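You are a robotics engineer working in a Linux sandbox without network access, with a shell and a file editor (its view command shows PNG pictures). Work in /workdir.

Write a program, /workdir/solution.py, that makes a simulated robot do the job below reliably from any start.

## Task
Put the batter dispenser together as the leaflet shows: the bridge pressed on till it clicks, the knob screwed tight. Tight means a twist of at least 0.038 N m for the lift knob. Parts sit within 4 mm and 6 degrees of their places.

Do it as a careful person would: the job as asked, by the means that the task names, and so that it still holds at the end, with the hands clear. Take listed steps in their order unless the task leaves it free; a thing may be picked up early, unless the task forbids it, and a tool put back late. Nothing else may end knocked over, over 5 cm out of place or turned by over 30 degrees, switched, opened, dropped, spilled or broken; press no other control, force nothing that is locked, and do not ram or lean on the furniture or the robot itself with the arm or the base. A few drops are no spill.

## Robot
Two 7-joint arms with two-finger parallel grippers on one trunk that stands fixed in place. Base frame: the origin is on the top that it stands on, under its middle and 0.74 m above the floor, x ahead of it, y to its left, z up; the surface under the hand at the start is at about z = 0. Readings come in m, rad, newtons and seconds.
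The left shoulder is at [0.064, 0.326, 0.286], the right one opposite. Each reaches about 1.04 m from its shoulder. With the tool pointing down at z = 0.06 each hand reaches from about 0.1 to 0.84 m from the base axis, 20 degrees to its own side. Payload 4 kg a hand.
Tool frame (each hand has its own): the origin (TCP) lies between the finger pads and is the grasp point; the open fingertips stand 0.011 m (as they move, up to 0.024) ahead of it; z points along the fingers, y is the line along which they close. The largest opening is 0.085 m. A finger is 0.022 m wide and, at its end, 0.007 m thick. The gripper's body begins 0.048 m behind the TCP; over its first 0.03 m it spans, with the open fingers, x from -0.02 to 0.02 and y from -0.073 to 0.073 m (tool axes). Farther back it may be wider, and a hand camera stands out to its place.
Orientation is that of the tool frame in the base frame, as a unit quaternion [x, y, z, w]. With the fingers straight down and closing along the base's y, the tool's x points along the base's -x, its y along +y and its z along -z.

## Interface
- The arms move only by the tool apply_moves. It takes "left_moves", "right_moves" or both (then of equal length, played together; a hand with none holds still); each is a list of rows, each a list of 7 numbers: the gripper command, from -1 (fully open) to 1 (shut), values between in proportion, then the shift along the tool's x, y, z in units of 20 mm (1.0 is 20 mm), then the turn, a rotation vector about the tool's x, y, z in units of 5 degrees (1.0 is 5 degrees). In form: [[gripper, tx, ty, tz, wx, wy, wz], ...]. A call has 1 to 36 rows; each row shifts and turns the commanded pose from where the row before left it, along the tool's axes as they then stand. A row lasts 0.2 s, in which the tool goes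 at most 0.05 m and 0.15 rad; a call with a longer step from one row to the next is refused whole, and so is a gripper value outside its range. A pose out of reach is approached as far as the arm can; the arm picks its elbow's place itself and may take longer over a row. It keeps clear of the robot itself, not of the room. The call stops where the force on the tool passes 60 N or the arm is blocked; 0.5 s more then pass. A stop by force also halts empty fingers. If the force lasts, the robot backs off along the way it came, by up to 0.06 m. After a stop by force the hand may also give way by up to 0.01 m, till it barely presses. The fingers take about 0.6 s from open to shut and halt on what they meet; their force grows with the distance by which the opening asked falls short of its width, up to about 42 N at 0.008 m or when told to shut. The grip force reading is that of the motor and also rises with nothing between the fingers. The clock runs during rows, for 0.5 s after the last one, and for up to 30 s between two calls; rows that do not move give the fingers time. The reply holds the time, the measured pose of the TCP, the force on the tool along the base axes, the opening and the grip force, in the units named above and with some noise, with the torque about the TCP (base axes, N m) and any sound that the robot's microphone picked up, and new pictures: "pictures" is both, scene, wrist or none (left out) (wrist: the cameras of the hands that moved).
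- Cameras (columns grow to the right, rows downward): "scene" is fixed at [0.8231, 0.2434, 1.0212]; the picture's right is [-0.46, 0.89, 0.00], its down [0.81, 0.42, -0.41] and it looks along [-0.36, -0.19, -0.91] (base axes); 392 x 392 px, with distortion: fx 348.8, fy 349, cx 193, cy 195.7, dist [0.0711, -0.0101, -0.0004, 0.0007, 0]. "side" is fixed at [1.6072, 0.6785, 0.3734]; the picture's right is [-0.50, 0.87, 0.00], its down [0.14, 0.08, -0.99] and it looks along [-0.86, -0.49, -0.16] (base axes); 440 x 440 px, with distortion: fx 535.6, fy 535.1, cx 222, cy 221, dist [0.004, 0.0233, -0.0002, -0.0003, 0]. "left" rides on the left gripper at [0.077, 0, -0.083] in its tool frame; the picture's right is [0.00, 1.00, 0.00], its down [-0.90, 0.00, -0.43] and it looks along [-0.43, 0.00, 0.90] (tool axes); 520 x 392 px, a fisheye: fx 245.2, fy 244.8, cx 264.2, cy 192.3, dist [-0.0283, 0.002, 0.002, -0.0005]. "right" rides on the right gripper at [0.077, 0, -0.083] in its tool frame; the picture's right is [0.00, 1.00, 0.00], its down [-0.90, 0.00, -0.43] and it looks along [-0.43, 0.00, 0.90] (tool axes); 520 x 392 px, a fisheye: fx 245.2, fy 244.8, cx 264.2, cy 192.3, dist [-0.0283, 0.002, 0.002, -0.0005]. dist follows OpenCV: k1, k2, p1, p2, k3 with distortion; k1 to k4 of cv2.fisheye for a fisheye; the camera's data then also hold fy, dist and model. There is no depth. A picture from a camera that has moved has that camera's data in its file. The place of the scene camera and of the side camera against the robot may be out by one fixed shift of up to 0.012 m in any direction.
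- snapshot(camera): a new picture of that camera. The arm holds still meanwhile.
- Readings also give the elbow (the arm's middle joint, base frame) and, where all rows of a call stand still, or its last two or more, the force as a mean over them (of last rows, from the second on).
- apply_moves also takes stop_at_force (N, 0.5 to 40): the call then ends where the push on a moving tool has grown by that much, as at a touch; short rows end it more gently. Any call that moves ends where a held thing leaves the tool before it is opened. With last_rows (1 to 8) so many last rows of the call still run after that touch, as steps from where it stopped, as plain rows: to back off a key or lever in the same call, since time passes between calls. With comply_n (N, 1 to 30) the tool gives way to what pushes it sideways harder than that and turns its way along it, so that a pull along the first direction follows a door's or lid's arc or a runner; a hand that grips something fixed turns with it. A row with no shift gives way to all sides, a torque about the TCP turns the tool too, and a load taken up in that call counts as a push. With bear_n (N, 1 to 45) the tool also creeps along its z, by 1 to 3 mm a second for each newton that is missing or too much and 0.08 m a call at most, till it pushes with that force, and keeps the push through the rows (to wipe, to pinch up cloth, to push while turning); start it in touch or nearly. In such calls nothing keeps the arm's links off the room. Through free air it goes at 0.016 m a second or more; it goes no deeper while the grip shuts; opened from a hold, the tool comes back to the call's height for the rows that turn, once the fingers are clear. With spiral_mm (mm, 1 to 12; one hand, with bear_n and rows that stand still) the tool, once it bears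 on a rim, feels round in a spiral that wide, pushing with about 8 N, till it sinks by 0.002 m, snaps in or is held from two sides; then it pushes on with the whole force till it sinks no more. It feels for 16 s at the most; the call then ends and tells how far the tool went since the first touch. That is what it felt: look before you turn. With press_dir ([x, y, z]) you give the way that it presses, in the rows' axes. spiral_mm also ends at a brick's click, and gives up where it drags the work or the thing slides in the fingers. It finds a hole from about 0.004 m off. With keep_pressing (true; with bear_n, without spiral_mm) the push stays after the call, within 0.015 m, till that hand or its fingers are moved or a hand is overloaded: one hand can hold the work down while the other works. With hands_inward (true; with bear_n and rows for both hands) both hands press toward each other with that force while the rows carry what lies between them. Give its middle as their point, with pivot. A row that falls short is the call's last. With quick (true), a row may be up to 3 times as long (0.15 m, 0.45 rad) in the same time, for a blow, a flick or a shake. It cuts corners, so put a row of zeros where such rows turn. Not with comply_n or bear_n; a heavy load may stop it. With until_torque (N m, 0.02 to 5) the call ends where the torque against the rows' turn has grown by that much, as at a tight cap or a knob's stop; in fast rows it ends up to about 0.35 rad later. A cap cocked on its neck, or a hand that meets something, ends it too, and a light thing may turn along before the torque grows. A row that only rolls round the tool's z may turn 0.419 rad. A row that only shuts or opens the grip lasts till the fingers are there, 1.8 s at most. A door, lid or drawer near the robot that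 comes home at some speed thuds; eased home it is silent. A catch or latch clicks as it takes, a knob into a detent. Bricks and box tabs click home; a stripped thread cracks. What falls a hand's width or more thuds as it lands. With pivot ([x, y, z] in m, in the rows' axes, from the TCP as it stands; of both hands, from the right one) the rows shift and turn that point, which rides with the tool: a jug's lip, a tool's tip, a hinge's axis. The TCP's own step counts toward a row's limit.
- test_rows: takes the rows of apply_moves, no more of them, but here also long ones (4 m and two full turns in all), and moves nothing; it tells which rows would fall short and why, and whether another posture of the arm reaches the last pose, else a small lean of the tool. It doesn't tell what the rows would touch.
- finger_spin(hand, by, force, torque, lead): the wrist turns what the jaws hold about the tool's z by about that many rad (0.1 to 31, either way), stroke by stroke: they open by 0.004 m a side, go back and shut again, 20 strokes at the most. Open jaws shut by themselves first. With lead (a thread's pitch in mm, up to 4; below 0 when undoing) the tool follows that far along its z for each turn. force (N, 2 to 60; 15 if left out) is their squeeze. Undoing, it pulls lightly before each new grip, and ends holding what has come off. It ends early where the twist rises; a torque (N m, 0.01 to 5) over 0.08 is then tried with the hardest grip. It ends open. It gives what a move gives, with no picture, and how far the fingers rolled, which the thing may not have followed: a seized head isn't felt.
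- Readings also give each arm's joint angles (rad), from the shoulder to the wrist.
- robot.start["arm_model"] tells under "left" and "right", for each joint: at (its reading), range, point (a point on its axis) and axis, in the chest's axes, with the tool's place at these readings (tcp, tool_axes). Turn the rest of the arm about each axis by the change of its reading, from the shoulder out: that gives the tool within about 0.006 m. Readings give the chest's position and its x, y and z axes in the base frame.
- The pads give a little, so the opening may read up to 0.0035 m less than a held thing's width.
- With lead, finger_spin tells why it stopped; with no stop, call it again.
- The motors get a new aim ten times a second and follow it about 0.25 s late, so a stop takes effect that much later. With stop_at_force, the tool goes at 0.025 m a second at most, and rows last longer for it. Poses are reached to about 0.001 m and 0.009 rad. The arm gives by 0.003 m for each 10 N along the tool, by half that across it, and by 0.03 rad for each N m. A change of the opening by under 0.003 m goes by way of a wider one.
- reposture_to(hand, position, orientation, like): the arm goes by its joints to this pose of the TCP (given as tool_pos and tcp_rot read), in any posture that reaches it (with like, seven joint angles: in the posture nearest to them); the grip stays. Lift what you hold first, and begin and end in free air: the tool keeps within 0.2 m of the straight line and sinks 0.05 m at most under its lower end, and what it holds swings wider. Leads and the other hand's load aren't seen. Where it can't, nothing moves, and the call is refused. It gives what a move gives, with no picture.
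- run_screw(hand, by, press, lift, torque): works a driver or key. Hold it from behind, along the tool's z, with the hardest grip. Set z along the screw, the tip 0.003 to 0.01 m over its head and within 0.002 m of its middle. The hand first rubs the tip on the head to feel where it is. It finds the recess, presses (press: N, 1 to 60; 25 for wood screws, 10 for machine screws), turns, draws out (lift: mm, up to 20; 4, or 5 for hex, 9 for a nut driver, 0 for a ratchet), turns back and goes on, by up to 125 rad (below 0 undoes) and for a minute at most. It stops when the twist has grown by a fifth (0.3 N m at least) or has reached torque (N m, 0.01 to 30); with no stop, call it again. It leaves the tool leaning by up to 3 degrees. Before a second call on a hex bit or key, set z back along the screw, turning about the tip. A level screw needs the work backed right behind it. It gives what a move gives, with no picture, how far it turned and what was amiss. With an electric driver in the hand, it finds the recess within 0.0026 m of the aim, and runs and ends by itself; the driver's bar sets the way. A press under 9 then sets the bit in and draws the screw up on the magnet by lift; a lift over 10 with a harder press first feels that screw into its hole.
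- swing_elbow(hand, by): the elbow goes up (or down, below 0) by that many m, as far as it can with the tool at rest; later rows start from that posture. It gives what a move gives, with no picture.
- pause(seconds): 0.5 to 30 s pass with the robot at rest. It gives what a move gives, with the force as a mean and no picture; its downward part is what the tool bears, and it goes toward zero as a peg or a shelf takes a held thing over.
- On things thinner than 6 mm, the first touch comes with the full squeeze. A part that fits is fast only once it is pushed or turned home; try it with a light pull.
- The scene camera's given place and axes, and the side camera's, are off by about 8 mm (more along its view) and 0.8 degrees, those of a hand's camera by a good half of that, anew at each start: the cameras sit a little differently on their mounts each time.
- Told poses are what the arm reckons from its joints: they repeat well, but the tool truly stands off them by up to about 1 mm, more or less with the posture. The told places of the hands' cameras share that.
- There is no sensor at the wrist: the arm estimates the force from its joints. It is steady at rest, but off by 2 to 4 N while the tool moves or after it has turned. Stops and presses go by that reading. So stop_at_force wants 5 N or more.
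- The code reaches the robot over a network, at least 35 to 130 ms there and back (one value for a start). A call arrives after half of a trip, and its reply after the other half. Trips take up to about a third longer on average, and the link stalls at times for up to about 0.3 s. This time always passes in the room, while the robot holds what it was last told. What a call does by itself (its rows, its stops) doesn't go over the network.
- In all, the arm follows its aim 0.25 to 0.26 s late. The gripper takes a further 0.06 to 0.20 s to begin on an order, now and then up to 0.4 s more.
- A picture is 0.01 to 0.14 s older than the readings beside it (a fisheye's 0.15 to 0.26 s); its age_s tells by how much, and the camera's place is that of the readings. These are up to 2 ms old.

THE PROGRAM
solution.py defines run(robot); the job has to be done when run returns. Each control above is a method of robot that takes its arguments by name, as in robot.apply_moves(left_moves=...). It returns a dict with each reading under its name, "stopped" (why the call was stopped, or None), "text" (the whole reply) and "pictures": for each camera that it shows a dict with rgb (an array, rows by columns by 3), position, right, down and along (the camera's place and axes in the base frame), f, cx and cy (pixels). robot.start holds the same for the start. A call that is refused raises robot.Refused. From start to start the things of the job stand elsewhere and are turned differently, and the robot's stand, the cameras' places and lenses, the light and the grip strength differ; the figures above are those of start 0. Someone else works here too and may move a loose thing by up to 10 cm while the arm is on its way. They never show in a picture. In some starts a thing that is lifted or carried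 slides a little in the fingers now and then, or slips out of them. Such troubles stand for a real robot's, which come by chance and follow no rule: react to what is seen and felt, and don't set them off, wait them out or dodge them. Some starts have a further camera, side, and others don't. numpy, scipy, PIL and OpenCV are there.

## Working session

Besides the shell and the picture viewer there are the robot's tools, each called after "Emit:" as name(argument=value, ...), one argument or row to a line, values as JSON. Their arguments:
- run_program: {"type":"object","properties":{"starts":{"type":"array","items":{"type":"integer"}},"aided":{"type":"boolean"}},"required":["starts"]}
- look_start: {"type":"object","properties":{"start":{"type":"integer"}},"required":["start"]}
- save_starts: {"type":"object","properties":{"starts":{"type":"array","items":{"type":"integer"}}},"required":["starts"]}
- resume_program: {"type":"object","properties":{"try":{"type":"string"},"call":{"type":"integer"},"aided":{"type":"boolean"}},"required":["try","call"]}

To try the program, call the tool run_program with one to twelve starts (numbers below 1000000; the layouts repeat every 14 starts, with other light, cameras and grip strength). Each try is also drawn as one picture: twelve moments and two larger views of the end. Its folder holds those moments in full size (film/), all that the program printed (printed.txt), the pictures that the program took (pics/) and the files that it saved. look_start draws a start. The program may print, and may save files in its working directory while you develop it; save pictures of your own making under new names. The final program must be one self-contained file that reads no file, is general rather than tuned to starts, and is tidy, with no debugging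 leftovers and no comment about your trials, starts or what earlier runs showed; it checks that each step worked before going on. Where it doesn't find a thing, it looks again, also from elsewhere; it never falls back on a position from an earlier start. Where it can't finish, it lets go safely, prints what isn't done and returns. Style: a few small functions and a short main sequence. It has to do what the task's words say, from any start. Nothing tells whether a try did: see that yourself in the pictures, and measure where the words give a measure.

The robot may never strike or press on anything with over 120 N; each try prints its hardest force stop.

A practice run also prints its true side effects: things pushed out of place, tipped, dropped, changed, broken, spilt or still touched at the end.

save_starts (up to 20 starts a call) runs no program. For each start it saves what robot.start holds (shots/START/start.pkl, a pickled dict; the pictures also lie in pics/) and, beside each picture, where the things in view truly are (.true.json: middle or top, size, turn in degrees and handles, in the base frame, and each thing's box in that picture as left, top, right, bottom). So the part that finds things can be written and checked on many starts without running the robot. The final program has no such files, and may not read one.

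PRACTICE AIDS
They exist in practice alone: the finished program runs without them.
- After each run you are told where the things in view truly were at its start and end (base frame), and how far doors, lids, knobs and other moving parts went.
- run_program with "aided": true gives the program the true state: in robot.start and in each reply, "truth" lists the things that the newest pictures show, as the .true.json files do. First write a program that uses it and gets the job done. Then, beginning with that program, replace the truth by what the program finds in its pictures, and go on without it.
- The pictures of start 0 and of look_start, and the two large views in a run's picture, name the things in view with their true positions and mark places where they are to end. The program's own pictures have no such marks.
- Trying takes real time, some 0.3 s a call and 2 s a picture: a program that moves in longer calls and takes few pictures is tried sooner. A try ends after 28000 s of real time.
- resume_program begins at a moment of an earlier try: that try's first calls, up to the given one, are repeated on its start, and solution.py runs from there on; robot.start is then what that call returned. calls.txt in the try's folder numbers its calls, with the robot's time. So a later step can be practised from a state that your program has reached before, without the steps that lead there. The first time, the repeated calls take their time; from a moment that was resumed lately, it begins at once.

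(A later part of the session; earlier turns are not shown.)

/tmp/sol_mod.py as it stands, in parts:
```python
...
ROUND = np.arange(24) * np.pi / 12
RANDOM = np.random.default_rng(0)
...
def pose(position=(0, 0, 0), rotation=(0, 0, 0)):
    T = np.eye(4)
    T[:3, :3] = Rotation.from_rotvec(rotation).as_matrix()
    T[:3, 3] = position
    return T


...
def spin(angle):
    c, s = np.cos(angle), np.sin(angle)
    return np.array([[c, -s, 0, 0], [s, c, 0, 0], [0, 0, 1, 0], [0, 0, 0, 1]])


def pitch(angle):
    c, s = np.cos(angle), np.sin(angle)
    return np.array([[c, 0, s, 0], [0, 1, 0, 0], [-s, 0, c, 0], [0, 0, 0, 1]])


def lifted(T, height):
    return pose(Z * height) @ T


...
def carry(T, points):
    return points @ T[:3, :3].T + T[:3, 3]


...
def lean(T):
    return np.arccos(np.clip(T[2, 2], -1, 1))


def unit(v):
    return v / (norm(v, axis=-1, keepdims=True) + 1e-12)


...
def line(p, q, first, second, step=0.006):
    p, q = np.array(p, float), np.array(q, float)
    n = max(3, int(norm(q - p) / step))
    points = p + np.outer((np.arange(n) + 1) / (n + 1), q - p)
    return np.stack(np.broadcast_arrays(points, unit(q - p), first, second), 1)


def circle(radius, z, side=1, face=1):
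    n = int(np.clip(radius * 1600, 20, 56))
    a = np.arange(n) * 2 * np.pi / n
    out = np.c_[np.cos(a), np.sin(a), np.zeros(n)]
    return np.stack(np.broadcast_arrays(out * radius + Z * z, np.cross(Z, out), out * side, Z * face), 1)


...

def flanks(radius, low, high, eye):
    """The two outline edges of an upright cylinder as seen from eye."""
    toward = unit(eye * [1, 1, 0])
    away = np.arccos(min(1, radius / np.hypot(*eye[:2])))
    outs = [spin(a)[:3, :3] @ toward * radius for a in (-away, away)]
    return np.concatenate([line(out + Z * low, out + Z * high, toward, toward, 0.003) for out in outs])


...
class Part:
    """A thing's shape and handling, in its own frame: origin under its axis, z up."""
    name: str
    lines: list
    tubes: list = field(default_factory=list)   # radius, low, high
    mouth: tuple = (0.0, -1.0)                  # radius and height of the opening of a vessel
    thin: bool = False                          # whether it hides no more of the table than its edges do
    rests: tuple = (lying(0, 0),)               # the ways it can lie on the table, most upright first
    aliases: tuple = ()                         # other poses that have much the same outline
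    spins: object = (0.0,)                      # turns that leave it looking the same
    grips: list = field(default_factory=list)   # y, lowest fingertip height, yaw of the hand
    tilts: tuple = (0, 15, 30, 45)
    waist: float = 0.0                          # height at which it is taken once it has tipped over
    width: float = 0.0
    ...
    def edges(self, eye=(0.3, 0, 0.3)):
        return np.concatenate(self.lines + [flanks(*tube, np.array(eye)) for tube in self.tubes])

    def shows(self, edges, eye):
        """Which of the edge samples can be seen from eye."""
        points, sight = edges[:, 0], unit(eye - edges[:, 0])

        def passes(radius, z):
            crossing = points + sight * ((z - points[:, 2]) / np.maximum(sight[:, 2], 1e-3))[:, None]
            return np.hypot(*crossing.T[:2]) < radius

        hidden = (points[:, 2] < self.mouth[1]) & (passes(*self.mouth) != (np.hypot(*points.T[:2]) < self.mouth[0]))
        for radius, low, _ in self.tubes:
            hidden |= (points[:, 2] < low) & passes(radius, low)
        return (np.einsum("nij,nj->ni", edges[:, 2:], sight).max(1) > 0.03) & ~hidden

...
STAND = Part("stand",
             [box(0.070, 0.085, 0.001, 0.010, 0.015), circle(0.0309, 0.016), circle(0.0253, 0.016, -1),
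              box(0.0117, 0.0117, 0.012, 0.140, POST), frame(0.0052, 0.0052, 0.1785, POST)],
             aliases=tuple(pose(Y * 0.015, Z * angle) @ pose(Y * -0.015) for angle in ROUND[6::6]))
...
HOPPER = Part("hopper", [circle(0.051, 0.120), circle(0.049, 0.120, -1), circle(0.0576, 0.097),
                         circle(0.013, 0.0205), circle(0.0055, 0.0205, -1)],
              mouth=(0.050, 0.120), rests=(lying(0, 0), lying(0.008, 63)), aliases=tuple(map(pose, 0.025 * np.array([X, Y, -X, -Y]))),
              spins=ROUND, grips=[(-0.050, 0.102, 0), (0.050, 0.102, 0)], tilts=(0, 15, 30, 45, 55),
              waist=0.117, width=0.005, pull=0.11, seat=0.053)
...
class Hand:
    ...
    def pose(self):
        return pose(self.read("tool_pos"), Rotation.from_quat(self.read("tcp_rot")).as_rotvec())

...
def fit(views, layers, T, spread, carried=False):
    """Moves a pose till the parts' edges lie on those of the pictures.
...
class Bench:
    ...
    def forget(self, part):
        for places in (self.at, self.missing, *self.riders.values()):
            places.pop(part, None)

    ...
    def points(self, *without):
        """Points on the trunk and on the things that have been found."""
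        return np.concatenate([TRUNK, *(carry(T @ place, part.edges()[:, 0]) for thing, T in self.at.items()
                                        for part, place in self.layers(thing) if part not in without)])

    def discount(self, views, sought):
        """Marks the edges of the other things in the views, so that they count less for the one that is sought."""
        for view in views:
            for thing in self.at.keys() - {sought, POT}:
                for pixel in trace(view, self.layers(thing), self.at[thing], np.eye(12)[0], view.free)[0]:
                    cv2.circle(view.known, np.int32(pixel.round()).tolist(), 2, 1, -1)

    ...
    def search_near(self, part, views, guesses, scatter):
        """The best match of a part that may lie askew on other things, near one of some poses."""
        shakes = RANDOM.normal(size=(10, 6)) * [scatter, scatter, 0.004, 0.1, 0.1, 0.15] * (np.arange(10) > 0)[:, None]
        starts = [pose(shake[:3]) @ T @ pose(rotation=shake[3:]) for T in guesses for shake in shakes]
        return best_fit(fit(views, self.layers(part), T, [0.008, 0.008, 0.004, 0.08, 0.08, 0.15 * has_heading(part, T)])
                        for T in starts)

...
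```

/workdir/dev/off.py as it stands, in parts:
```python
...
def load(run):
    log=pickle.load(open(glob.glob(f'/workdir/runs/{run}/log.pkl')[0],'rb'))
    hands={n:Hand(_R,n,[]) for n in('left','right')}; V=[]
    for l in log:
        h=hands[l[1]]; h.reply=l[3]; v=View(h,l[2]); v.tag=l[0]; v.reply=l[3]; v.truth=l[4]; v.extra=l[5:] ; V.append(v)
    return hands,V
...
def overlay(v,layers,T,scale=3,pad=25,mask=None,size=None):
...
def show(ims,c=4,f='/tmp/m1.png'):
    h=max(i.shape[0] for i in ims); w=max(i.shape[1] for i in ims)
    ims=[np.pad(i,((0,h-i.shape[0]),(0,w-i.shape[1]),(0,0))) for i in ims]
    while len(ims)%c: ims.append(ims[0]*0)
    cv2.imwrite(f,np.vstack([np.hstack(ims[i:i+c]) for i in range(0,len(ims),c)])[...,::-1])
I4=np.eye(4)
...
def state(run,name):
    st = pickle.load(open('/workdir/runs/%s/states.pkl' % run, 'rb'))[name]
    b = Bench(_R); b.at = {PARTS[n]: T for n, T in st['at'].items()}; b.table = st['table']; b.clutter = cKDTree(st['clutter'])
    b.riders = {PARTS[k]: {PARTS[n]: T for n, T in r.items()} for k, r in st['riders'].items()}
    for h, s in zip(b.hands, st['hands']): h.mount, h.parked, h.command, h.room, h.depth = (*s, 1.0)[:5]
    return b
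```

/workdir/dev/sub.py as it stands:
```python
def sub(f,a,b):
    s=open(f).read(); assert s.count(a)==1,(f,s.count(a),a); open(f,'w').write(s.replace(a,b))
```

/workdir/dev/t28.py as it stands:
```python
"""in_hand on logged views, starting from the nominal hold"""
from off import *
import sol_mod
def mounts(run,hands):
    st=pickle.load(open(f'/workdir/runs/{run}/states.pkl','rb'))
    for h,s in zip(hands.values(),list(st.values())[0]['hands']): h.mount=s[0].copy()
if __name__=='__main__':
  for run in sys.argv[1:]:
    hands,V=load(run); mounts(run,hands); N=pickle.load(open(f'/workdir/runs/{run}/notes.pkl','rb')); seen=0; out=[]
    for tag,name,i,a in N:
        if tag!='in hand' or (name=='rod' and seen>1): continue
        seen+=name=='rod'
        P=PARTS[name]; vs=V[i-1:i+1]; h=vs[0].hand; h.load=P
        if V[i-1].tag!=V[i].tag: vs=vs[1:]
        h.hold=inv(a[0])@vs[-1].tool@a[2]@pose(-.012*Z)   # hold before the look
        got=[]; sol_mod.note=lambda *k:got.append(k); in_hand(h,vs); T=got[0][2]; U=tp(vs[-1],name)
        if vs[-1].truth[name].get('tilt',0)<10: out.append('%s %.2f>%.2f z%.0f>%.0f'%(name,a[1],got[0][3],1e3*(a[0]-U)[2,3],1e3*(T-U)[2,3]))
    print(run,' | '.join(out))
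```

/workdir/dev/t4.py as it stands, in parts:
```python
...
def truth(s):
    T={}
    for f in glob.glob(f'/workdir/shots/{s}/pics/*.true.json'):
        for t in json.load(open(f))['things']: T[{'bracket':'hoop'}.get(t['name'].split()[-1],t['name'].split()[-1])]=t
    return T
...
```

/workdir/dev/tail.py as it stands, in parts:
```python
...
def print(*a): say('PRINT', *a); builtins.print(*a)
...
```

View /workdir/runs/034_start69/film.png

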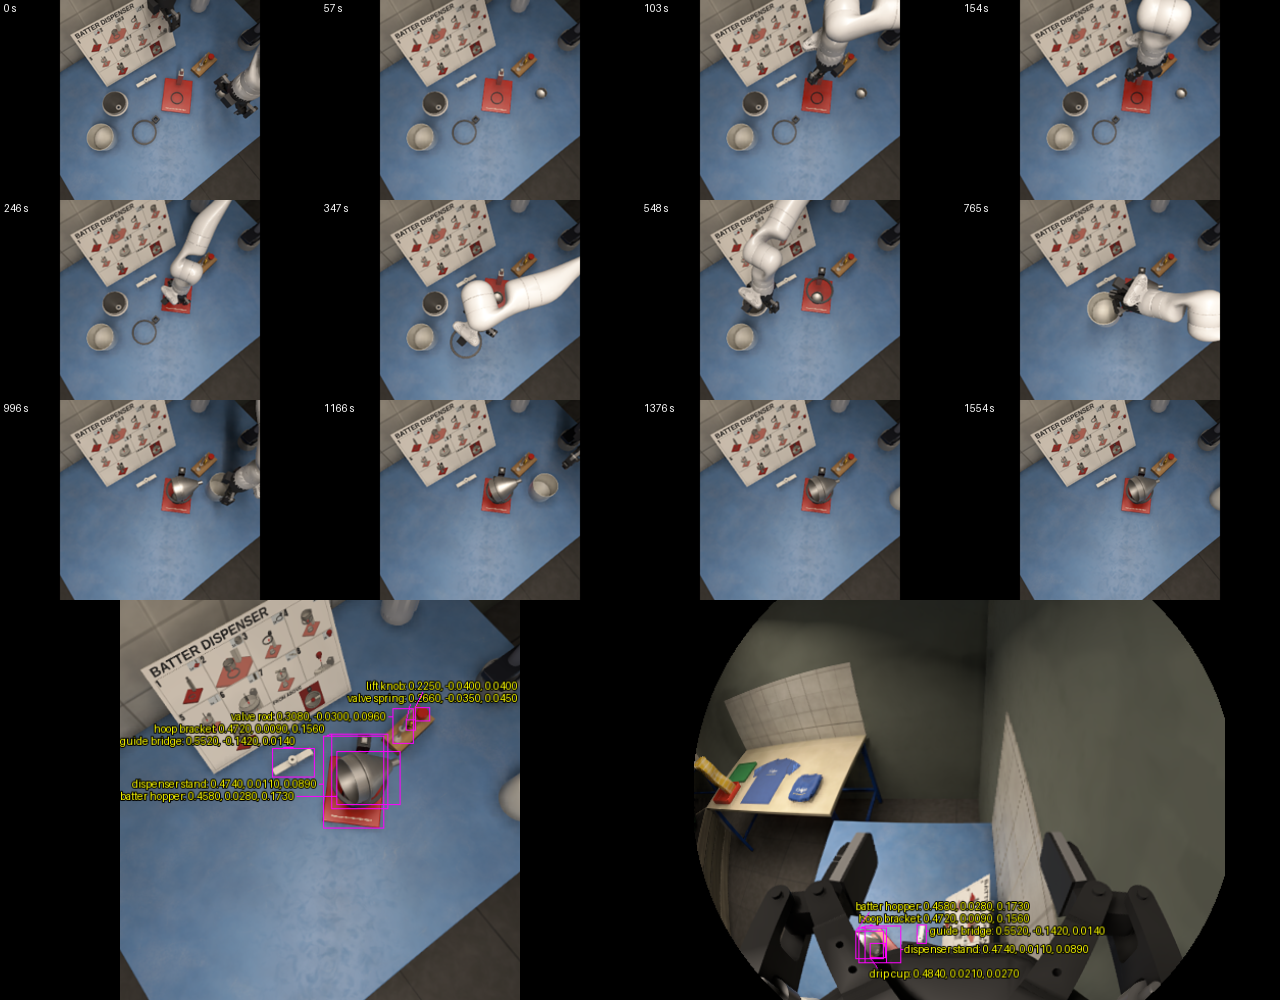

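```bash
cd /workdir/dev; ./dq 034_start67 | sed -n 1,70p; cat > t46.py <<'E'
from off import *
from t28 import mounts
run='034_start69'
hands,V=load(run); mounts(run,hands)
b=state(run,'hopper')
for p in ([0.86,-0.03,0],[0.873,-0.034,0],[0.84,-0.03,0]): print(b.clutter.query(p))
d=b.clutter.data; d=d[(d[:,2]<0.03)&(norm(d[:,:2]-[0.85,-0.03],axis=1)<0.12)]; print(len(d),d.min(0),d.max(0))
show([(255*(V[i].lens['rgb']/255)**.75).astype(np.uint8) for i in (40,41,42,43,44,45)],3)
E
python t46.py
```

```text
== cup from call 55
plan cup right cost 2.0 tilt 0
gripped cup #69 214s r [0.3703 0.181  0.0317] F [-1.3 -0.5  0.4] M 0.100 w 0.0503 34.7 true [0.372, 0.183, 0.015] [0.0, 0.03] -67.0 0
in hand cup #80 v19 0.80 err(-2.3 -0.3 -0.5) tilt 0.7/1 d [ 0.   0.9 -0.2] [-0.   0.5 -0. ]
down cup #82 247s r [0.5014 0.0834 0.0433] F [-1.7 -1.7  5. ] M 0.230 w 0.0503 34.6 true [0.503, 0.083, 0.027] [0.012, 0.042] -160.0 0 off [-0.1 -0.1 -0.5]
seat cup #93 v21 0.95 err(-2.4 -0.5 -1.2) tilt 0.2/0
== hoop from call 93
plan hoop left cost 1.5 tilt 0
gripped hoop #108 292s l [0.6644 0.0543 0.035 ] F [-1.7 -1.4 -0.1] M -0.070 w 0.0279 35.0 true [0.728, 0.054, 0.017] [0.0, 0.034] 90.0 0
in hand hoop #119 v25 0.73 err(-0.8 2.6 2.1 -0.6d) tilt 0.7/4 d [-1.3  0.8  7.1] [ 0.  -0.8  0.2]
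stuck hoop #122 324s l [0.5072 0.1635 0.2064] F [ 0.9  1.1 -2.4] M -0.040 w 0.0279 35.0 true [0.504, 0.099, 0.18] [0.154, 0.207] -3.0 7 off [ 0.4  0.6 24.3]
stuck hoop #125 328s l [0.5071 0.1632 0.2069] F [ 0.4 -0.6 -1.6] M 0.170 w 0.0279 34.3 true [0.504, 0.099, 0.18] [0.153, 0.207] -3.0 7 off [ 0.3  0.3 24.8]
stuck hoop #128 331s l [0.5069 0.1631 0.2071] F [ 1.   1.9 -0.6] M -0.150 w 0.0279 34.5 true [0.504, 0.099, 0.18] [0.153, 0.207] -3.0 8 off [ 0.1  1.7 25. ]
stuck hoop #131 335s l [0.507  0.1634 0.2061] F [ 1.1 -0.1 -3.3] M -0.220 w 0.0279 34.5 true [0.504, 0.099, 0.179] [0.153, 0.206] -3.0 7 off [ 0.1 -1.  24. ]
stuck hoop #134 339s l [0.5064 0.1635 0.2067] F [ 2.9 -1.3 -4.4] M -0.080 w 0.0279 34.8 true [0.504, 0.099, 0.18] [0.153, 0.207] -3.0 7 off [ 1.1  0.5 24.6]
stuck hoop #137 343s l [0.5071 0.1632 0.2069] F [ 0.7 -0.1  0.8] M 0.110 w 0.0279 34.1 true [0.504, 0.099, 0.18] [0.153, 0.207] -3.0 8 off [-1.2  0.4 24.8]
stuck hoop #140 346s l [0.5065 0.1611 0.2124] F [-0.1  0.9 -0.5] M -0.040 w 0.0279 34.5 true [0.503, 0.097, 0.186] [0.159, 0.213] -3.0 7 off [-0.2  1.2 30.3]
stuck hoop #143 349s l [0.5076 0.1661 0.2146] F [-0.2 -0.3  0.7] M -0.160 w 0.0279 34.8 true [0.505, 0.102, 0.188] [0.161, 0.215] -3.0 7 off [ 0.6  0.2 32.5]
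stuck hoop #146 353s l [0.5067 0.158  0.2126] F [0.1 0.1 0.1] M 0.150 w 0.0279 35.1 true [0.504, 0.094, 0.186] [0.159, 0.213] -3.0 8 off [ 0.1 -0.4 30.5]
stuck hoop #149 357s l [0.5081 0.167  0.2148] F [-0.5  0.5  0.4] M -0.040 w 0.0279 34.4 true [0.505, 0.103, 0.188] [0.161, 0.215] -3.0 8 off [ 1.  -0.4 32.7]
PRINT Trying again: the hoop does not go in.
in hand hoop #160 v27 0.73 err(-0.1 4.9 5.7 0.2d) tilt 0.7/8 d [-2.   0.2  5.2] [ 0.1 -0.4 -0.4]
stuck hoop #163 377s l [0.5068 0.1621 0.2092] F [-0.7  2.7 -2.3] M 0.130 w 0.0279 34.7 true [0.503, 0.099, 0.177] [0.144, 0.21] -3.0 12 off [-0.3  0.9 21.8]
stuck hoop #166 381s l [0.5072 0.1624 0.209 ] F [0.9 0.  1.7] M -0.020 w 0.0279 34.7 true [0.504, 0.099, 0.177] [0.145, 0.209] -3.0 12 off [ 0.1  1.2 21.6]
stuck hoop #169 384s l [0.5072 0.1616 0.2106] F [0.1 1.1 0.5] M 0.110 w 0.0279 35.3 true [0.504, 0.098, 0.179] [0.146, 0.211] -3.0 12 off [ 0.2  1.9 23.2]
stuck hoop #172 388s l [0.5073 0.1625 0.209 ] F [-0.3 -2.2 -0.2] M 0.050 w 0.0279 35.1 true [0.504, 0.099, 0.177] [0.145, 0.209] -3.0 11 off [ 0.1 -0.2 21.6]
stuck hoop #175 392s l [0.5065 0.1619 0.209 ] F [ 1.9  0.6 -0.5] M 0.130 w 0.0279 35.0 true [0.503, 0.099, 0.177] [0.144, 0.209] -3.0 12 off [ 0.9  0.7 21.6]
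stuck hoop #178 395s l [0.5072 0.1609 0.2124] F [-1.6  1.  -1.9] M -0.040 w 0.0279 34.4 true [0.503, 0.098, 0.18] [0.148, 0.213] -4.0 12 off [-1.4 -0.2 25. ]
stuck hoop #181 399s l [0.5064 0.1582 0.2127] F [ 1.3 -0.5 -0.2] M 0.030 w 0.0279 35.2 true [0.503, 0.095, 0.181] [0.149, 0.213] -3.0 12 off [-0.5  0.  25.3]
stuck hoop #184 403s l [0.5068 0.1627 0.2089] F [-0.1 -2.6 -2. ] M 0.210 w 0.0279 34.8 true [0.503, 0.099, 0.177] [0.146, 0.209] -3.0 11 off [-0.4 -1.5 21.5]
stuck hoop #187 406s l [0.507  0.1579 0.2125] F [-0.4  0.   0. ] M 0.090 w 0.0279 34.7 true [0.504, 0.095, 0.18] [0.148, 0.213] -3.0 12 off [ 0.2  1.2 25.1]
stuck hoop #190 409s l [0.5078 0.1652 0.2159] F [-0.4  0.7  1. ] M 0.100 w 0.0279 34.6 true [0.504, 0.102, 0.184] [0.151, 0.216] -3.0 12 off [ 0.5 -0.5 28.5]
PRINT Trying again: the hoop does not go in.
put hoop #198 435s l [0.3053 0.0694 0.0432] F [1.1 2.1 0.9] M -0.100 w 0.0279 34.8 true [0.241, 0.07, 0.021] [0.0, 0.042] -90.0 3 off [-1.9  0.5 -4.2]
plan hoop left cost 4.8 tilt 15
plan hoop left cost 2.1 tilt 15
gripped hoop #215 466s l [0.3065 0.0688 0.0375] F [-1.4 -0.2 -0.3] M -0.100 w 0.0279 34.6 true [0.241, 0.07, 0.017] [0.0, 0.034] -91.0 0
in hand hoop #226 v31 0.91 err(-1.3 1.2 -0.4 0.1d) tilt 0.4/1 d [-0.   0.8  0.4] [-0.  -0.8 -0.1]
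down hoop #229 500s l [0.5073 0.1672 0.1775] F [-0.8 -1.6  4.9] M -0.090 w 0.0279 35.3 true [0.503, 0.101, 0.158] [0.14, 0.176] -3.0 1 off [ 0.1 -0.4  0.1]
seat hoop #240 v33 0.92 err(-1.5 0.8 -0.5 0.2d) tilt 0.4/1
== hopper from call 240
plan hopper right cost 13.4 tilt 45
gripped hopper #255 541s r [ 0.8634 -0.0659  0.1346] F [ 2.4 -1.2  0.1] M 0.250 w 0.0055 33.5 true [0.903, -0.095, 0.07] [0.009, 0.132] -156.0 1
in hand hopper #266 v37 0.81 err(0.1 1.2 0.4) tilt 0.9/2 d [-1.1 -0.7  2.6] [-0.3  0.6 -0.2]
down hopper #269 581s r [0.4527 0.0655 0.1813] F [2.  0.8 3.4] M 0.040 w 0.0051 33.0 true [0.5, 0.084, 0.116] [0.052, 0.179] -99.0 2 off [-0.5  0.3 -1.2]
seat hopper #280 v39 0.94 err(-2.8 -0.8 0.2) tilt 0.9/1
== rod from call 280
plan rod left cost 1.2 tilt 0
gripped rod #296 623s l [ 0.2966 -0.1459  0.161 ] F [-1.2 -0.7 -1. ] M -0.010 w 0.0055 33.3 true [0.298, -0.146, 0.096] [0.008, 0.184] 172.0 0
in hand rod #307 v43 0.86 err(-1.5 0.4 -0.6) tilt 0.4/0 d [-0.4 -0.5 -0.2] [-0.1  0.4  0. ]
down rod #310 660s l [0.4994 0.0842 0.2125] F [ 0.4 -2.6  1.5] M -0.250 w 0.0055 33.2 true [0.501, 0.084, 0.145] [0.057, 0.233] -154.0 0 off [-1.1  0.4  1.7]
seat rod #321 v45 0.86 err(-1.5 0.7 -0.1) tilt 0.9/1
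== spring from call 321
plan spring left cost 0.3 tilt 0
gripped spring #334 697s l [ 0.2551 -0.14    0.0725] F [-1.  -0.7  0.6] M -0.130 w 0.012 35.0 true [0.256, -0.141, 0.045] [0.026, 0.063] 179.0 0
in hand spring #345 v49 0.97 err(-3.2 -0.2 -2.6) tilt 0.5/1 d [-1.6 -0.6  1.3] [-0.  -0.3  0. ]
stuck spring #350 732s l [0.5016 0.0818 0.2772] F [-0.1  1.6  0.6] M -0.130 w 0.012 35.3 true [0.503, 0.082, 0.251] [0.233, 0.27] -147.0 0 off [ 0.2 -0.  21.9]
stuck spring #353 736s l [0.5021 0.0816 0.2772] F [0.7 0.6 1.3] M 0.070 w 0.012 35.3 true [0.504, 0.082, 0.251] [0.233, 0.27] -147.0 0 off [ 0.7 -0.2 21.9]
stuck spring #356 740s l [0.5028 0.0821 0.2774] F [-0.5 -0.4  1.8] M 0.060 w 0.012 34.6 true [0.504, 0.083, 0.251] [0.233, 0.27] -147.0 0 off [-0.1 -0.  22.1]
down spring #359 746s l [0.5001 0.082  0.252 ] F [ 0.  -1.6 -0.7] M 0.180 w 0.012 35.5 true [0.502, 0.082, 0.226] [0.207, 0.244] -147.0 0 off [ 0.2  0.5 -3.3]
seat spring #372 v51 0.90 err(-1.2 0.4 0.2) tilt 0.9/1
== bridge from call 372
plan bridge left cost 0.4 tilt 0
gripped bridge #386 790s l [ 0.3289 -0.0179  0.0417] F [-1.5 -1.5 -1.5] M -0.150 w 0.022 35.1 true [0.33, -0.018, 0.014] [0.0, 0.027] 56.0 0
   #389 799s apply_moves low way bridge heard: thud | stopped in row 6 (left hand): the held thing left the tool; the commanded pose is now the measured one
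PRINT Trying again: the bridge slipped out.
far bridge #406 v57 0.94 err(-1.0 1.0 -0.0 0.4d) tilt 0.0/0
near bridge #406 v57 0.94 err(-1.1 1.0 -0.7 0.4d) tilt 0.3/0
plan bridge left cost 3.1 tilt 15
plan bridge left cost 2.3 tilt 0
(0.04123105625617767, 12174)
(0.03556683848755841, 12174)
(0.05744562646538143, 12174)
29 [ 0.88 -0.04  0.02] [0.96 0.02 0.02]
```

View /tmp/m1.png

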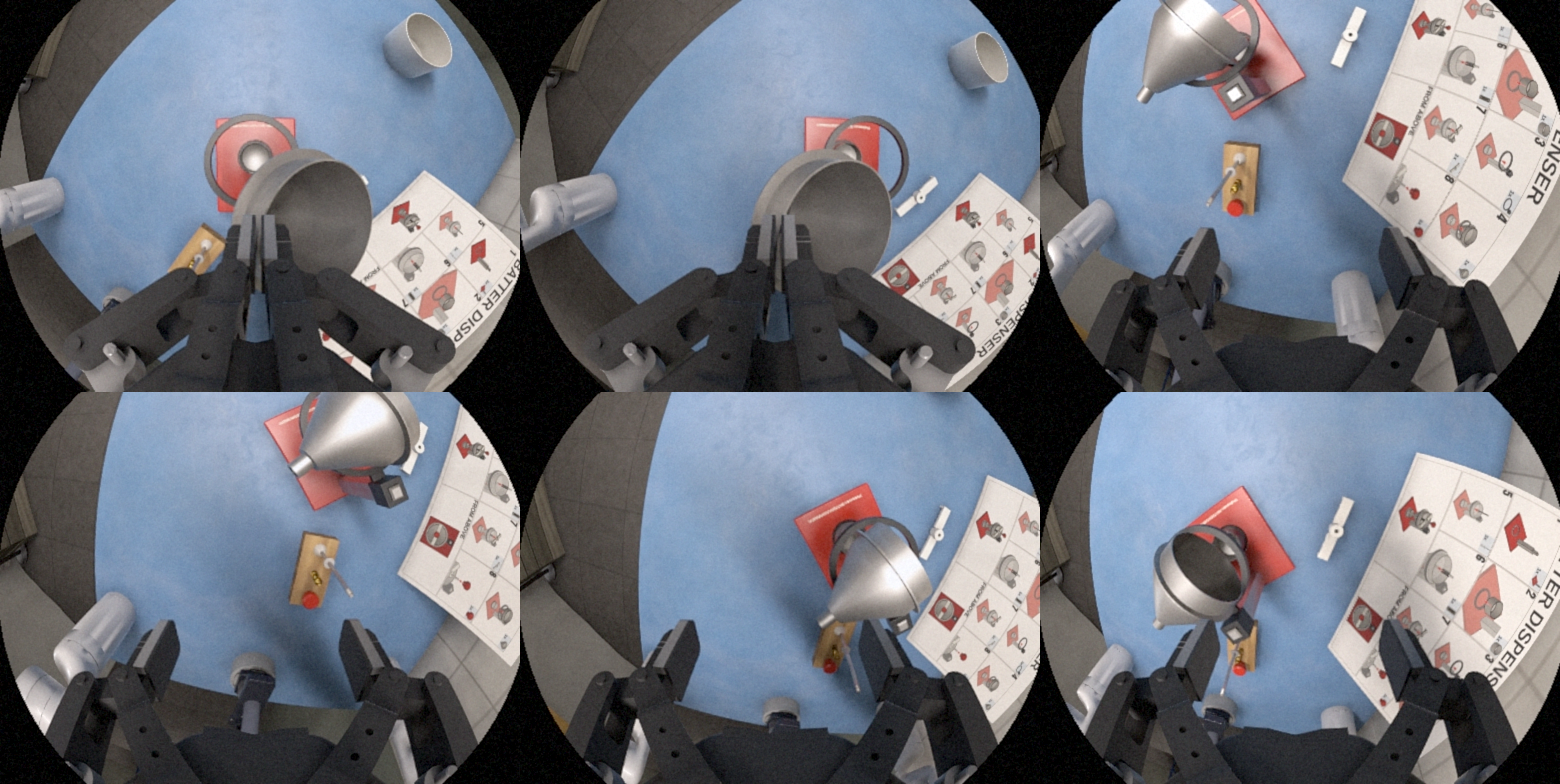

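```bash
cd /workdir/runs; ls | tr '\n' ' '; echo; grep -h -e '^near hopper' -e '^far hopper' */dev.txt | cut -c1-90 | head -60; echo; grep -h '^locate hopper' */dev.txt | awk '{print $5}' | sort | uniq -c | tr '\n' ' '; echo; grep -h '^seat hopper' */dev.txt | awk '{print $5}' | sort | uniq -c | tr '\n' ' '; echo; for p in cup hoop hopper rod spring bridge knob; do echo "in hand $p: $(grep -h "^in hand $p " 03*/dev.txt 02[6-9]*/dev.txt | awk '{print $6}' | sort | tr '\n' ' ')"; done
```

```text
002_start6 003_start13 004_start13 005_start1 006_start4 007_start4 008_start4 009_start4 010_start4 011_start4 012_start4 013_start4 014_start0 014_start1 014_start10 014_start11 014_start12 014_start2 014_start3 014_start5 014_start7 014_start9 015_start2 015_start4 016_start4 017_start2 018_start14 018_start15 018_start23 018_start27 019_start15 020_start15 021_start27 022_start2 023_start15 024_start15 025_start23 025_start27 026_start27 027_start28 027_start31 027_start33 027_start34 027_start36 027_start40 028_start28 028_start40 029_start31 029_start33 029_start34 029_start40 030_start40 031_start33 032_start40 033_start43 033_start44 033_start46 033_start49 033_start50 033_start51 033_start52 033_start53 033_start54 033_start55 034_start56 034_start58 034_start59 034_start61 034_start62 034_start67 034_start68 034_start69 034_start72 034_start74 
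far hopper #160 v31 0.80 ERR[-0. -0. -1.] lean 63/63
near hopper #160 v31 0.78 ERR[-0. -0. -1.] lean 63/63
far hopper #224 v41 0.59 ERR[-1.  9. -9.] lean 0/13
near hopper #224 v41 0.75 ERR[-1.  3. -6.] lean 7/13
far hopper #244 v45 0.58 ERR[-1.  9. -9.] lean 0/13
near hopper #244 v45 0.72 ERR[-1.  4. -5.] lean 7/13
far hopper #264 v49 0.53 ERR[ 0. 10. -8.] lean 0/13
near hopper #264 v49 0.68 ERR[ 0.  3. -2.] lean 7/13
far hopper #256 v43 0.84 ERR[-0. -1.  0.] lean 63/63
near hopper #256 v43 0.86 ERR[ 0. -1.  1.] lean 63/63
far hopper #222 v42 0.81 ERR[-2. -0. -2.] lean 63/63
near hopper #222 v42 0.82 ERR[-2.  0. -2.] lean 63/63
far hopper #234 v45 0.88 err(3.6 0.6 -3.5) tilt 0.0/0
near hopper #234 v45 0.99 err(2.5 0.8 -2.6) tilt 1.2/0
far hopper #273 v45 0.40 ERR[ 200. -272. -114.] lean 0/93
near hopper #273 v45 0.46 ERR[ 209. -262. -125.] lean 10/93
far hopper #313 v57 0.53 ERR[ 402.  -73. -112.] lean 0/93
near hopper #313 v57 0.67 ERR[ 415.  -73. -115.] lean 17/93
far hopper #628 v80 0.39 ERR[-319.  231. -146.] lean 63/82
near hopper #628 v80 0.51 ERR[-321.  234. -148.] lean 72/82
far hopper #669 v92 0.38 ERR[-303.  244. -113.] lean 0/82
near hopper #669 v92 0.41 ERR[-297.  247. -120.] lean 10/82
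far hopper #694 v97 0.33 ERR[-303.  244. -114.] lean 0/82
near hopper #694 v97 0.48 ERR[-392.  293. -139.] lean 78/82
far hopper #745 v101 0.30 ERR[-301.  241. -120.] lean 0/82
near hopper #745 v101 0.42 ERR[-371.  299. -145.] lean 81/82
far hopper #786 v113 0.32 ERR[-300.  241. -122.] lean 0/82
near hopper #786 v113 0.40 ERR[-296.  245. -121.] lean 8/82

      1 0.27       1 0.43       1 0.48       1 0.59       2 0.60       1 0.61       2 0.62       2 0.63       2 0.64       2 0.65       1 0.67       1 0.71       1 0.73       2 0.79       2 0.80       1 0.81       2 0.82       4 0.83       5 0.85       5 0.86       7 0.87       6 0.88       3 0.89       5 0.90       6 0.91       5 0.92       3 0.93       7 0.94       6 0.95       9 0.96       4 0.97       2 0.98 
      1 0.81       1 0.84       1 0.85       2 0.86       1 0.87       4 0.88       2 0.89       7 0.90       4 0.91       2 0.92       3 0.93       3 0.94 
in hand cup: 0.64 0.72 0.73 0.73 0.74 0.75 0.75 0.76 0.77 0.78 0.79 0.79 0.80 0.80 0.80 0.81 0.82 0.82 0.83 0.83 0.85 0.86 0.88 0.89 0.89 0.89 0.90 0.90 0.91 0.91 0.94 0.97 
in hand hoop: 0.58 0.65 0.68 0.73 0.73 0.73 0.74 0.75 0.76 0.76 0.77 0.77 0.78 0.78 0.79 0.79 0.80 0.81 0.82 0.83 0.83 0.84 0.84 0.84 0.84 0.85 0.85 0.87 0.88 0.88 0.88 0.89 0.89 0.90 0.90 0.91 0.91 0.91 0.92 0.92 0.94 0.95 
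in hand hopper: 0.17 0.32 0.39 0.49 0.50 0.55 0.74 0.75 0.75 0.77 0.79 0.80 0.80 0.81 0.81 0.81 0.85 0.85 0.85 0.87 0.88 0.88 0.89 0.90 0.92 0.93 0.94 0.94 0.94 0.94 0.96 0.96 0.96 0.97 0.98 
in hand rod: 0.46 0.54 0.57 0.61 0.63 0.64 0.65 0.72 0.75 0.78 0.78 0.79 0.79 0.80 0.81 0.81 0.81 0.81 0.82 0.82 0.82 0.83 0.83 0.84 0.85 0.85 0.85 0.86 0.86 0.86 0.86 0.87 0.87 0.87 0.89 0.90 0.90 0.90 0.91 0.93 
in hand spring: 0.80 0.81 0.81 0.85 0.86 0.87 0.87 0.88 0.89 0.89 0.90 0.92 0.92 0.93 0.93 0.93 0.93 0.93 0.93 0.94 0.94 0.95 0.96 0.97 0.97 0.97 0.98 0.98 1.00 
in hand bridge: 0.65 0.79 0.79 0.81 0.83 0.83 0.84 0.87 0.87 0.87 0.89 0.89 0.90 0.90 0.90 0.90 0.90 0.91 0.91 0.91 0.91 0.92 0.93 0.94 0.94 0.94 0.96 0.97 
in hand knob: 0.44 0.69 0.73 0.77 0.79 0.80 0.82 0.83 0.83 0.83 0.84 0.85 0.86 0.86 0.87 0.87 0.88 0.88 0.88 0.88 0.88 0.88 0.89 0.89 0.89 0.90 0.91 0.91 0.92 0.92 
```

```bash
cd /workdir/runs; for d in 0[23]*; do grep -q "INJECTED" $d/dev.txt 2>/dev/null && continue; grep -B3 'slipped out' $d/dev.txt 2>/dev/null | grep -v '^--' | grep -e 'left the tool' -e slipped | cut -c1-120 | sed "s/^/$d /"; done | head -60
```

```text
021_start27    #71 207s apply_moves gripped cup stopped in row 3 (right hand): the held thing left the tool; the commanded pose is n
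021_start27 PRINT Trying again: the cup slipped out.
021_start27     raise Lost(f"the {part.name} slipped out")
021_start27 <run_path>.Lost: the cup slipped out
025_start23    #149 352s reposture_to gripped hopper heard: thud | stopped (right hand): the held thing left the tool; the commanded
025_start23 PRINT Trying again: the hopper slipped out.
027_start33    #75 219s apply_moves gripped cup heard: thud | stopped in row 4 (left hand): the held thing left the tool; the comman
027_start33 PRINT Trying again: the cup slipped out.
027_start33    #111 283s apply_moves locate stand heard: thud | stopped in row 22 (left hand): the held thing left the tool; the com
027_start33 PRINT Trying again: the cup slipped out.
027_start33 PRINT Trying again: the hopper slipped out.
027_start34    #103 277s reposture_to gripped cup heard: thud | stopped (right hand): the held thing left the tool; the commanded po
027_start34 PRINT Trying again: the cup slipped out.
027_start40    #69 204s apply_moves gripped cup heard: thud | stopped in row 8 (right hand): the held thing left the tool; the comma
027_start40 PRINT Trying again: the cup slipped out.
027_start40    #103 271s apply_moves locate stand heard: thud | stopped in row 28 (right hand): the held thing left the tool; the co
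027_start40 PRINT Trying again: the cup slipped out.
027_start40 PRINT Trying again: the hopper slipped out.
027_start40    #512 1128s apply_moves gripped knob heard: thud | stopped in row 4 (left hand): the held thing left the tool; the com
027_start40 PRINT Trying again: the knob slipped out.
029_start34    #286 620s apply_moves low way bridge heard: thud | stopped in row 6 (left hand): the held thing left the tool; the co
029_start34 PRINT Trying again: the bridge slipped out.
033_start44    #115 293s apply_moves low way hoop heard: thud | stopped in row 4 (left hand): the held thing left the tool; the comm
033_start44 PRINT Trying again: the hoop slipped out.
033_start44    #150 353s apply_moves low way hoop stopped in row 1 (right hand): the held thing left the tool; the commanded pose is
033_start44 PRINT Trying again: the hoop slipped out.
033_start44    #359 741s apply_moves low way rod heard: thud | stopped in row 10 (right hand): the held thing left the tool; the com
033_start44 PRINT Trying again: the rod slipped out.
034_start56    #73 226s apply_moves low way cup stopped in row 7 (right hand): the held thing left the tool; the commanded pose is n
034_start56 PRINT Trying again: the cup slipped out.
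034_start56    #106 279s apply_moves gripped cup stopped in row 2 (right hand): the held thing left the tool; the commanded pose is 
034_start56 PRINT Trying again: the cup slipped out.
034_start56    #217 460s apply_moves gripped hopper stopped in row 8 (left hand): the held thing left the tool; the commanded pose i
034_start56 PRINT Trying again: the hopper slipped out.
034_start67    #389 799s apply_moves low way bridge heard: thud | stopped in row 6 (left hand): the held thing left the tool; the co
034_start67 PRINT Trying again: the bridge slipped out.
034_start69 PRINT Trying again: the hopper slipped out.
034_start69    #612 1202s apply_moves low way hopper heard: thud | stopped in row 3 (right hand): the held thing left the tool; the 
034_start69 PRINT Trying again: the hopper slipped out.
```

```bash
cd /workdir/dev; cat > t47.py <<'E'
from off import *
from t28 import mounts
import sol_mod
run='034_start69'
hands,V=load(run); mounts(run,hands)
b=state(run,'hopper'); b.forget(HOPPER)
seat=lifted(b.at[STAND],HOPPER.seat)
ims=[]
for sl in (slice(42,46),slice(77,81)):
    vs=V[sl]; b.discount(vs,HOPPER); t=vs[-1].truth['hopper']; print(t, 'rel', np.array(t['centre'])-seat[:3,3])
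    t0=time.time()
    G=[seat@pose(Z*(0.06+0.06*np.sin(min(L,1.57))))@spin(a)@pitch(L)@pose(-0.06*Z) for L in (0.4,0.8,1.2,1.6,2.0) for a in ROUND[::2]]
    R=[]
    for g in G:
        for k in range(3):
            S=pose(RANDOM.normal(size=3)*0.012*(k>0))@g
            S=S@pose(0.08*Z)
            T,s=fit(vs,[(HOPPER,pose(-0.08*Z))],S,[0.015,0.015,0.01,0.2,0.2,0.2])
            R.append((s,T@pose(-0.08*Z)))
    R.sort(key=lambda r:-r[0]); print(time.time()-t0)
    for s,T in R[:8]: print('%.2f'%s, (carry(T,Z*.06)-t['centre'])*1000, np.degrees(lean(T)))
    T,s=b.search_near(HOPPER,vs,[R[0][1]],0.004); print('fin %.2f'%s,(carry(T,Z*.06)-t['centre'])*1000, np.degrees(lean(T)))
    ims+=[overlay(v,[(HOPPER,I4)],T,size=380) for v in vs]
show(ims,4)
E
python t47.py
```

```text
{'name': 'batter hopper', 'centre': [0.458, 0.039, 0.174], 'size': [0.114, 0.114, 0.12], 'yaw': 64.0, 'tilt': 93, 'foot_top_z': [0.097, 0.251]} rel [-0.0262  0.0168  0.121 ]
9.107294797897339
0.36 [ 14.8116 -10.8981 -36.3857] 57.29676584167113
0.36 [ 27.9555 -32.539   -7.1493] 55.8052567566605
0.36 [ 23.3602  -9.4863 -20.714 ] 68.9517110943605
0.35 [  9.7298 -13.8758 -15.4311] 76.78124555475286
0.35 [  9.1034 -13.4201 -23.855 ] 56.65619623243511
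0.35 [ 28.7924 -33.0626  -6.6657] 56.0065036609696
0.35 [ 24.5719  -8.6181 -20.5343] 68.86370686512001
0.35 [  9.9942  -7.3414 -19.6109] 58.312629739102555
fin 0.40 [ 14.6743 -11.1265 -35.9514] 57.0962252408631
{'name': 'batter hopper', 'centre': [0.458, 0.028, 0.173], 'size': [0.114, 0.114, 0.12], 'yaw': 37.0, 'tilt': 82, 'foot_top_z': [0.1, 0.246]} rel [-0.0262  0.0058  0.12  ]
8.627208471298218
0.43 [  5.4313 -11.167  -18.0431] 58.49857039682946
0.41 [  7.9596 -11.4847 -20.4451] 55.12456789887534
0.39 [ 10.435  -15.1649  -5.2088] 71.20686681460082
0.38 [ 23.3449 -15.4316 -18.2958] 123.8224393658386
0.38 [ 10.6325 -14.8921  -5.5338] 71.10116399516232
0.38 [ 28.5085 -21.8071   1.0527] 138.36121005055645
0.37 [ 25.7134 -16.4671 -17.064 ] 122.53414372841016
0.36 [  7.5459 -11.8589 -17.4499] 62.62987982623993
fin 0.42 [  5.3504 -11.5578 -18.1869] 58.53259784414389
```

View /tmp/m1.png

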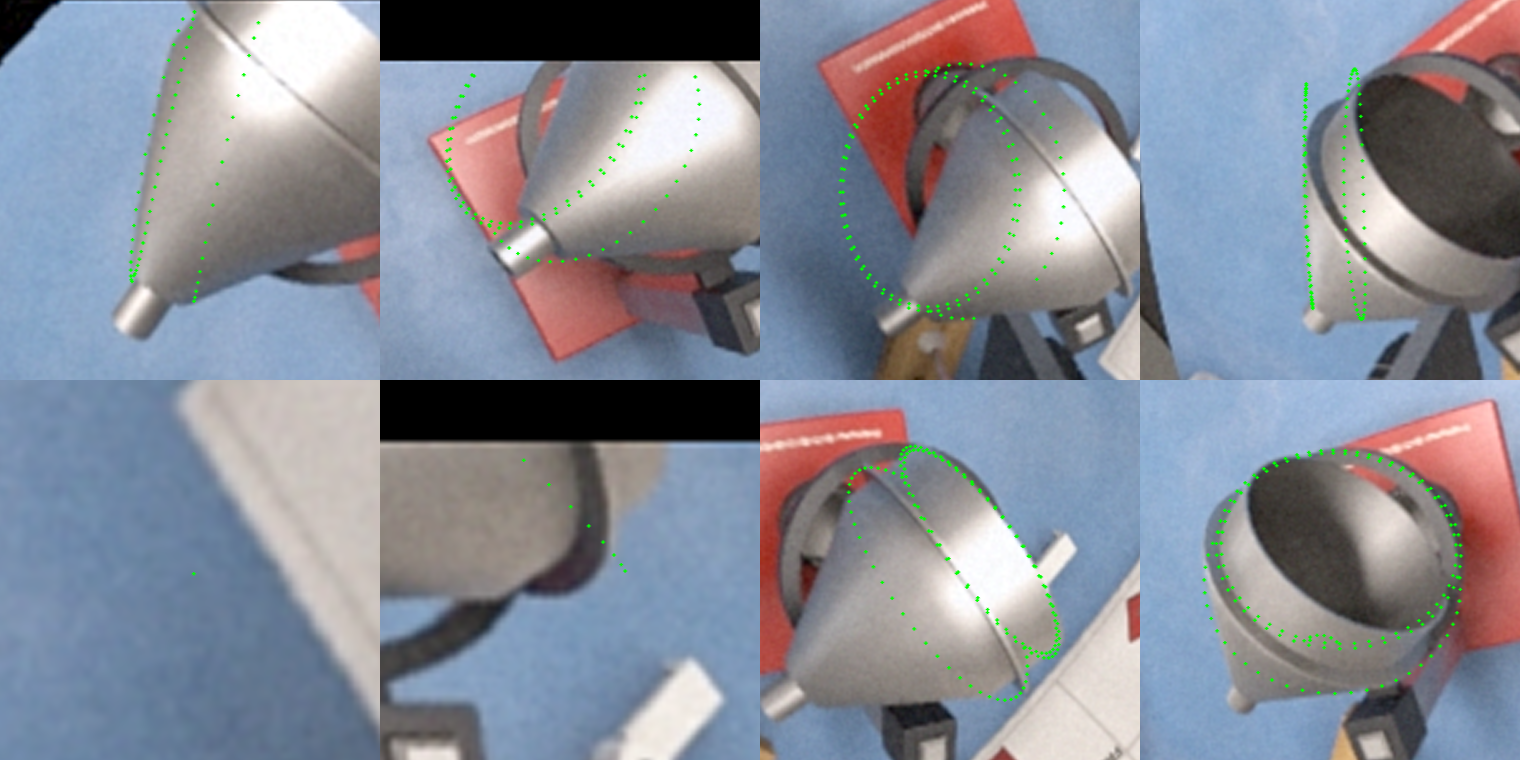

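```bash
cd /workdir/dev; cp p1.py p1.bak2; python - <<'E'
from sub import sub
sub('p1.py','''def flanks(radius, low, high, eye):
    """The two outline edges of an upright cylinder as seen from eye."""
    toward = unit(eye * [1, 1, 0])
    away = np.arccos(min(1, radius / np.hypot(*eye[:2])))
    outs = [spin(a)[:3, :3] @ toward * radius for a in (-away, away)]
    return np.concatenate([line(out + Z * low, out + Z * high, toward, toward, 0.003) for out in outs])
''','''def flanks(eye, radius, low, high, flare=0.0):
    """The two outline edges of an upright cylinder or cone as seen from eye."""
    toward, cosine = unit(eye * [1, 1, 0]), (radius + flare * (eye[2] - low)) / np.hypot(*eye[:2])
    outs = [spin(s * np.arccos(np.clip(cosine, -1, 1)))[:3, :3] @ toward for s in (-1, 1)]
    facing = toward * (abs(cosine) < 1 or not flare)
    return np.concatenate([line(out * radius + Z * low, out * (radius + flare * (high - low)) + Z * high, facing, facing, 0.003)
                           for out in outs])
''')
sub('p1.py',"[flanks(*tube, np.array(eye)) for tube in self.tubes]","[flanks(np.array(eye), *tube) for tube in self.tubes]")
sub('p1.py',"# radius, low, high\n","# radius, low, high, and for a cone how much it widens\n")
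sub('p1.py','''        for radius, low, _ in self.tubes:
            hidden |= (points[:, 2] < low) & passes(radius, low)
''','''        for radius, low, *_ in self.tubes:
            hidden |= (points[:, 2] < low) & passes(radius, low)
''')
E
cat > t48.py <<'E'
from off import *
from t28 import mounts
import sol_mod, dataclasses
run='034_start69'
hands,V=load(run); mounts(run,hands)
b=state(run,'hopper'); b.forget(HOPPER)
H=Part('hopper',[circle(0.051, 0.120), circle(0.049, 0.120, -1), circle(0.0576, 0.097), circle(0.007,0,face=-1)],[(0.007,0,0.016),(0.015,0.018,0.092,0.48),(0.051,0.098,0.12)],mouth=(0.05,0.12))
ims=[]
vs=V[42:46]; t=vs[-1].truth['hopper']
R=[]
for a in ROUND:
    S=pose(t['centre'])@spin(a)@pitch(np.radians(t['tilt']))
    T,s=fit(vs,[(H,pose(-0.06*Z))],S,[0.002,0.002,0.002,0.03,0.03,0.15])
    R.append((s,a,T@pose(-0.06*Z)))
R.sort(key=lambda r:-r[0]); print([(round(r[0],2),round(np.degrees(r[1]))) for r in R[:5]])
T=R[0][2]; print((carry(T,Z*.06)-t['centre'])*1000, np.degrees(lean(T))); pickle.dump(T,open('/tmp/T69.pkl','wb'))
ims+=[overlay(v,[(H,I4)],T,size=700,pad=8) for v in vs]
show(ims,2)
E
python t48.py
```

```text
[(np.float64(0.68), 315), (np.float64(0.68), 300), (np.float64(0.67), 330), (np.float64(0.66), 345), (np.float64(0.37), 210)]
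[-0.9266 -0.3494 -1.9101] 92.5665721359639
```

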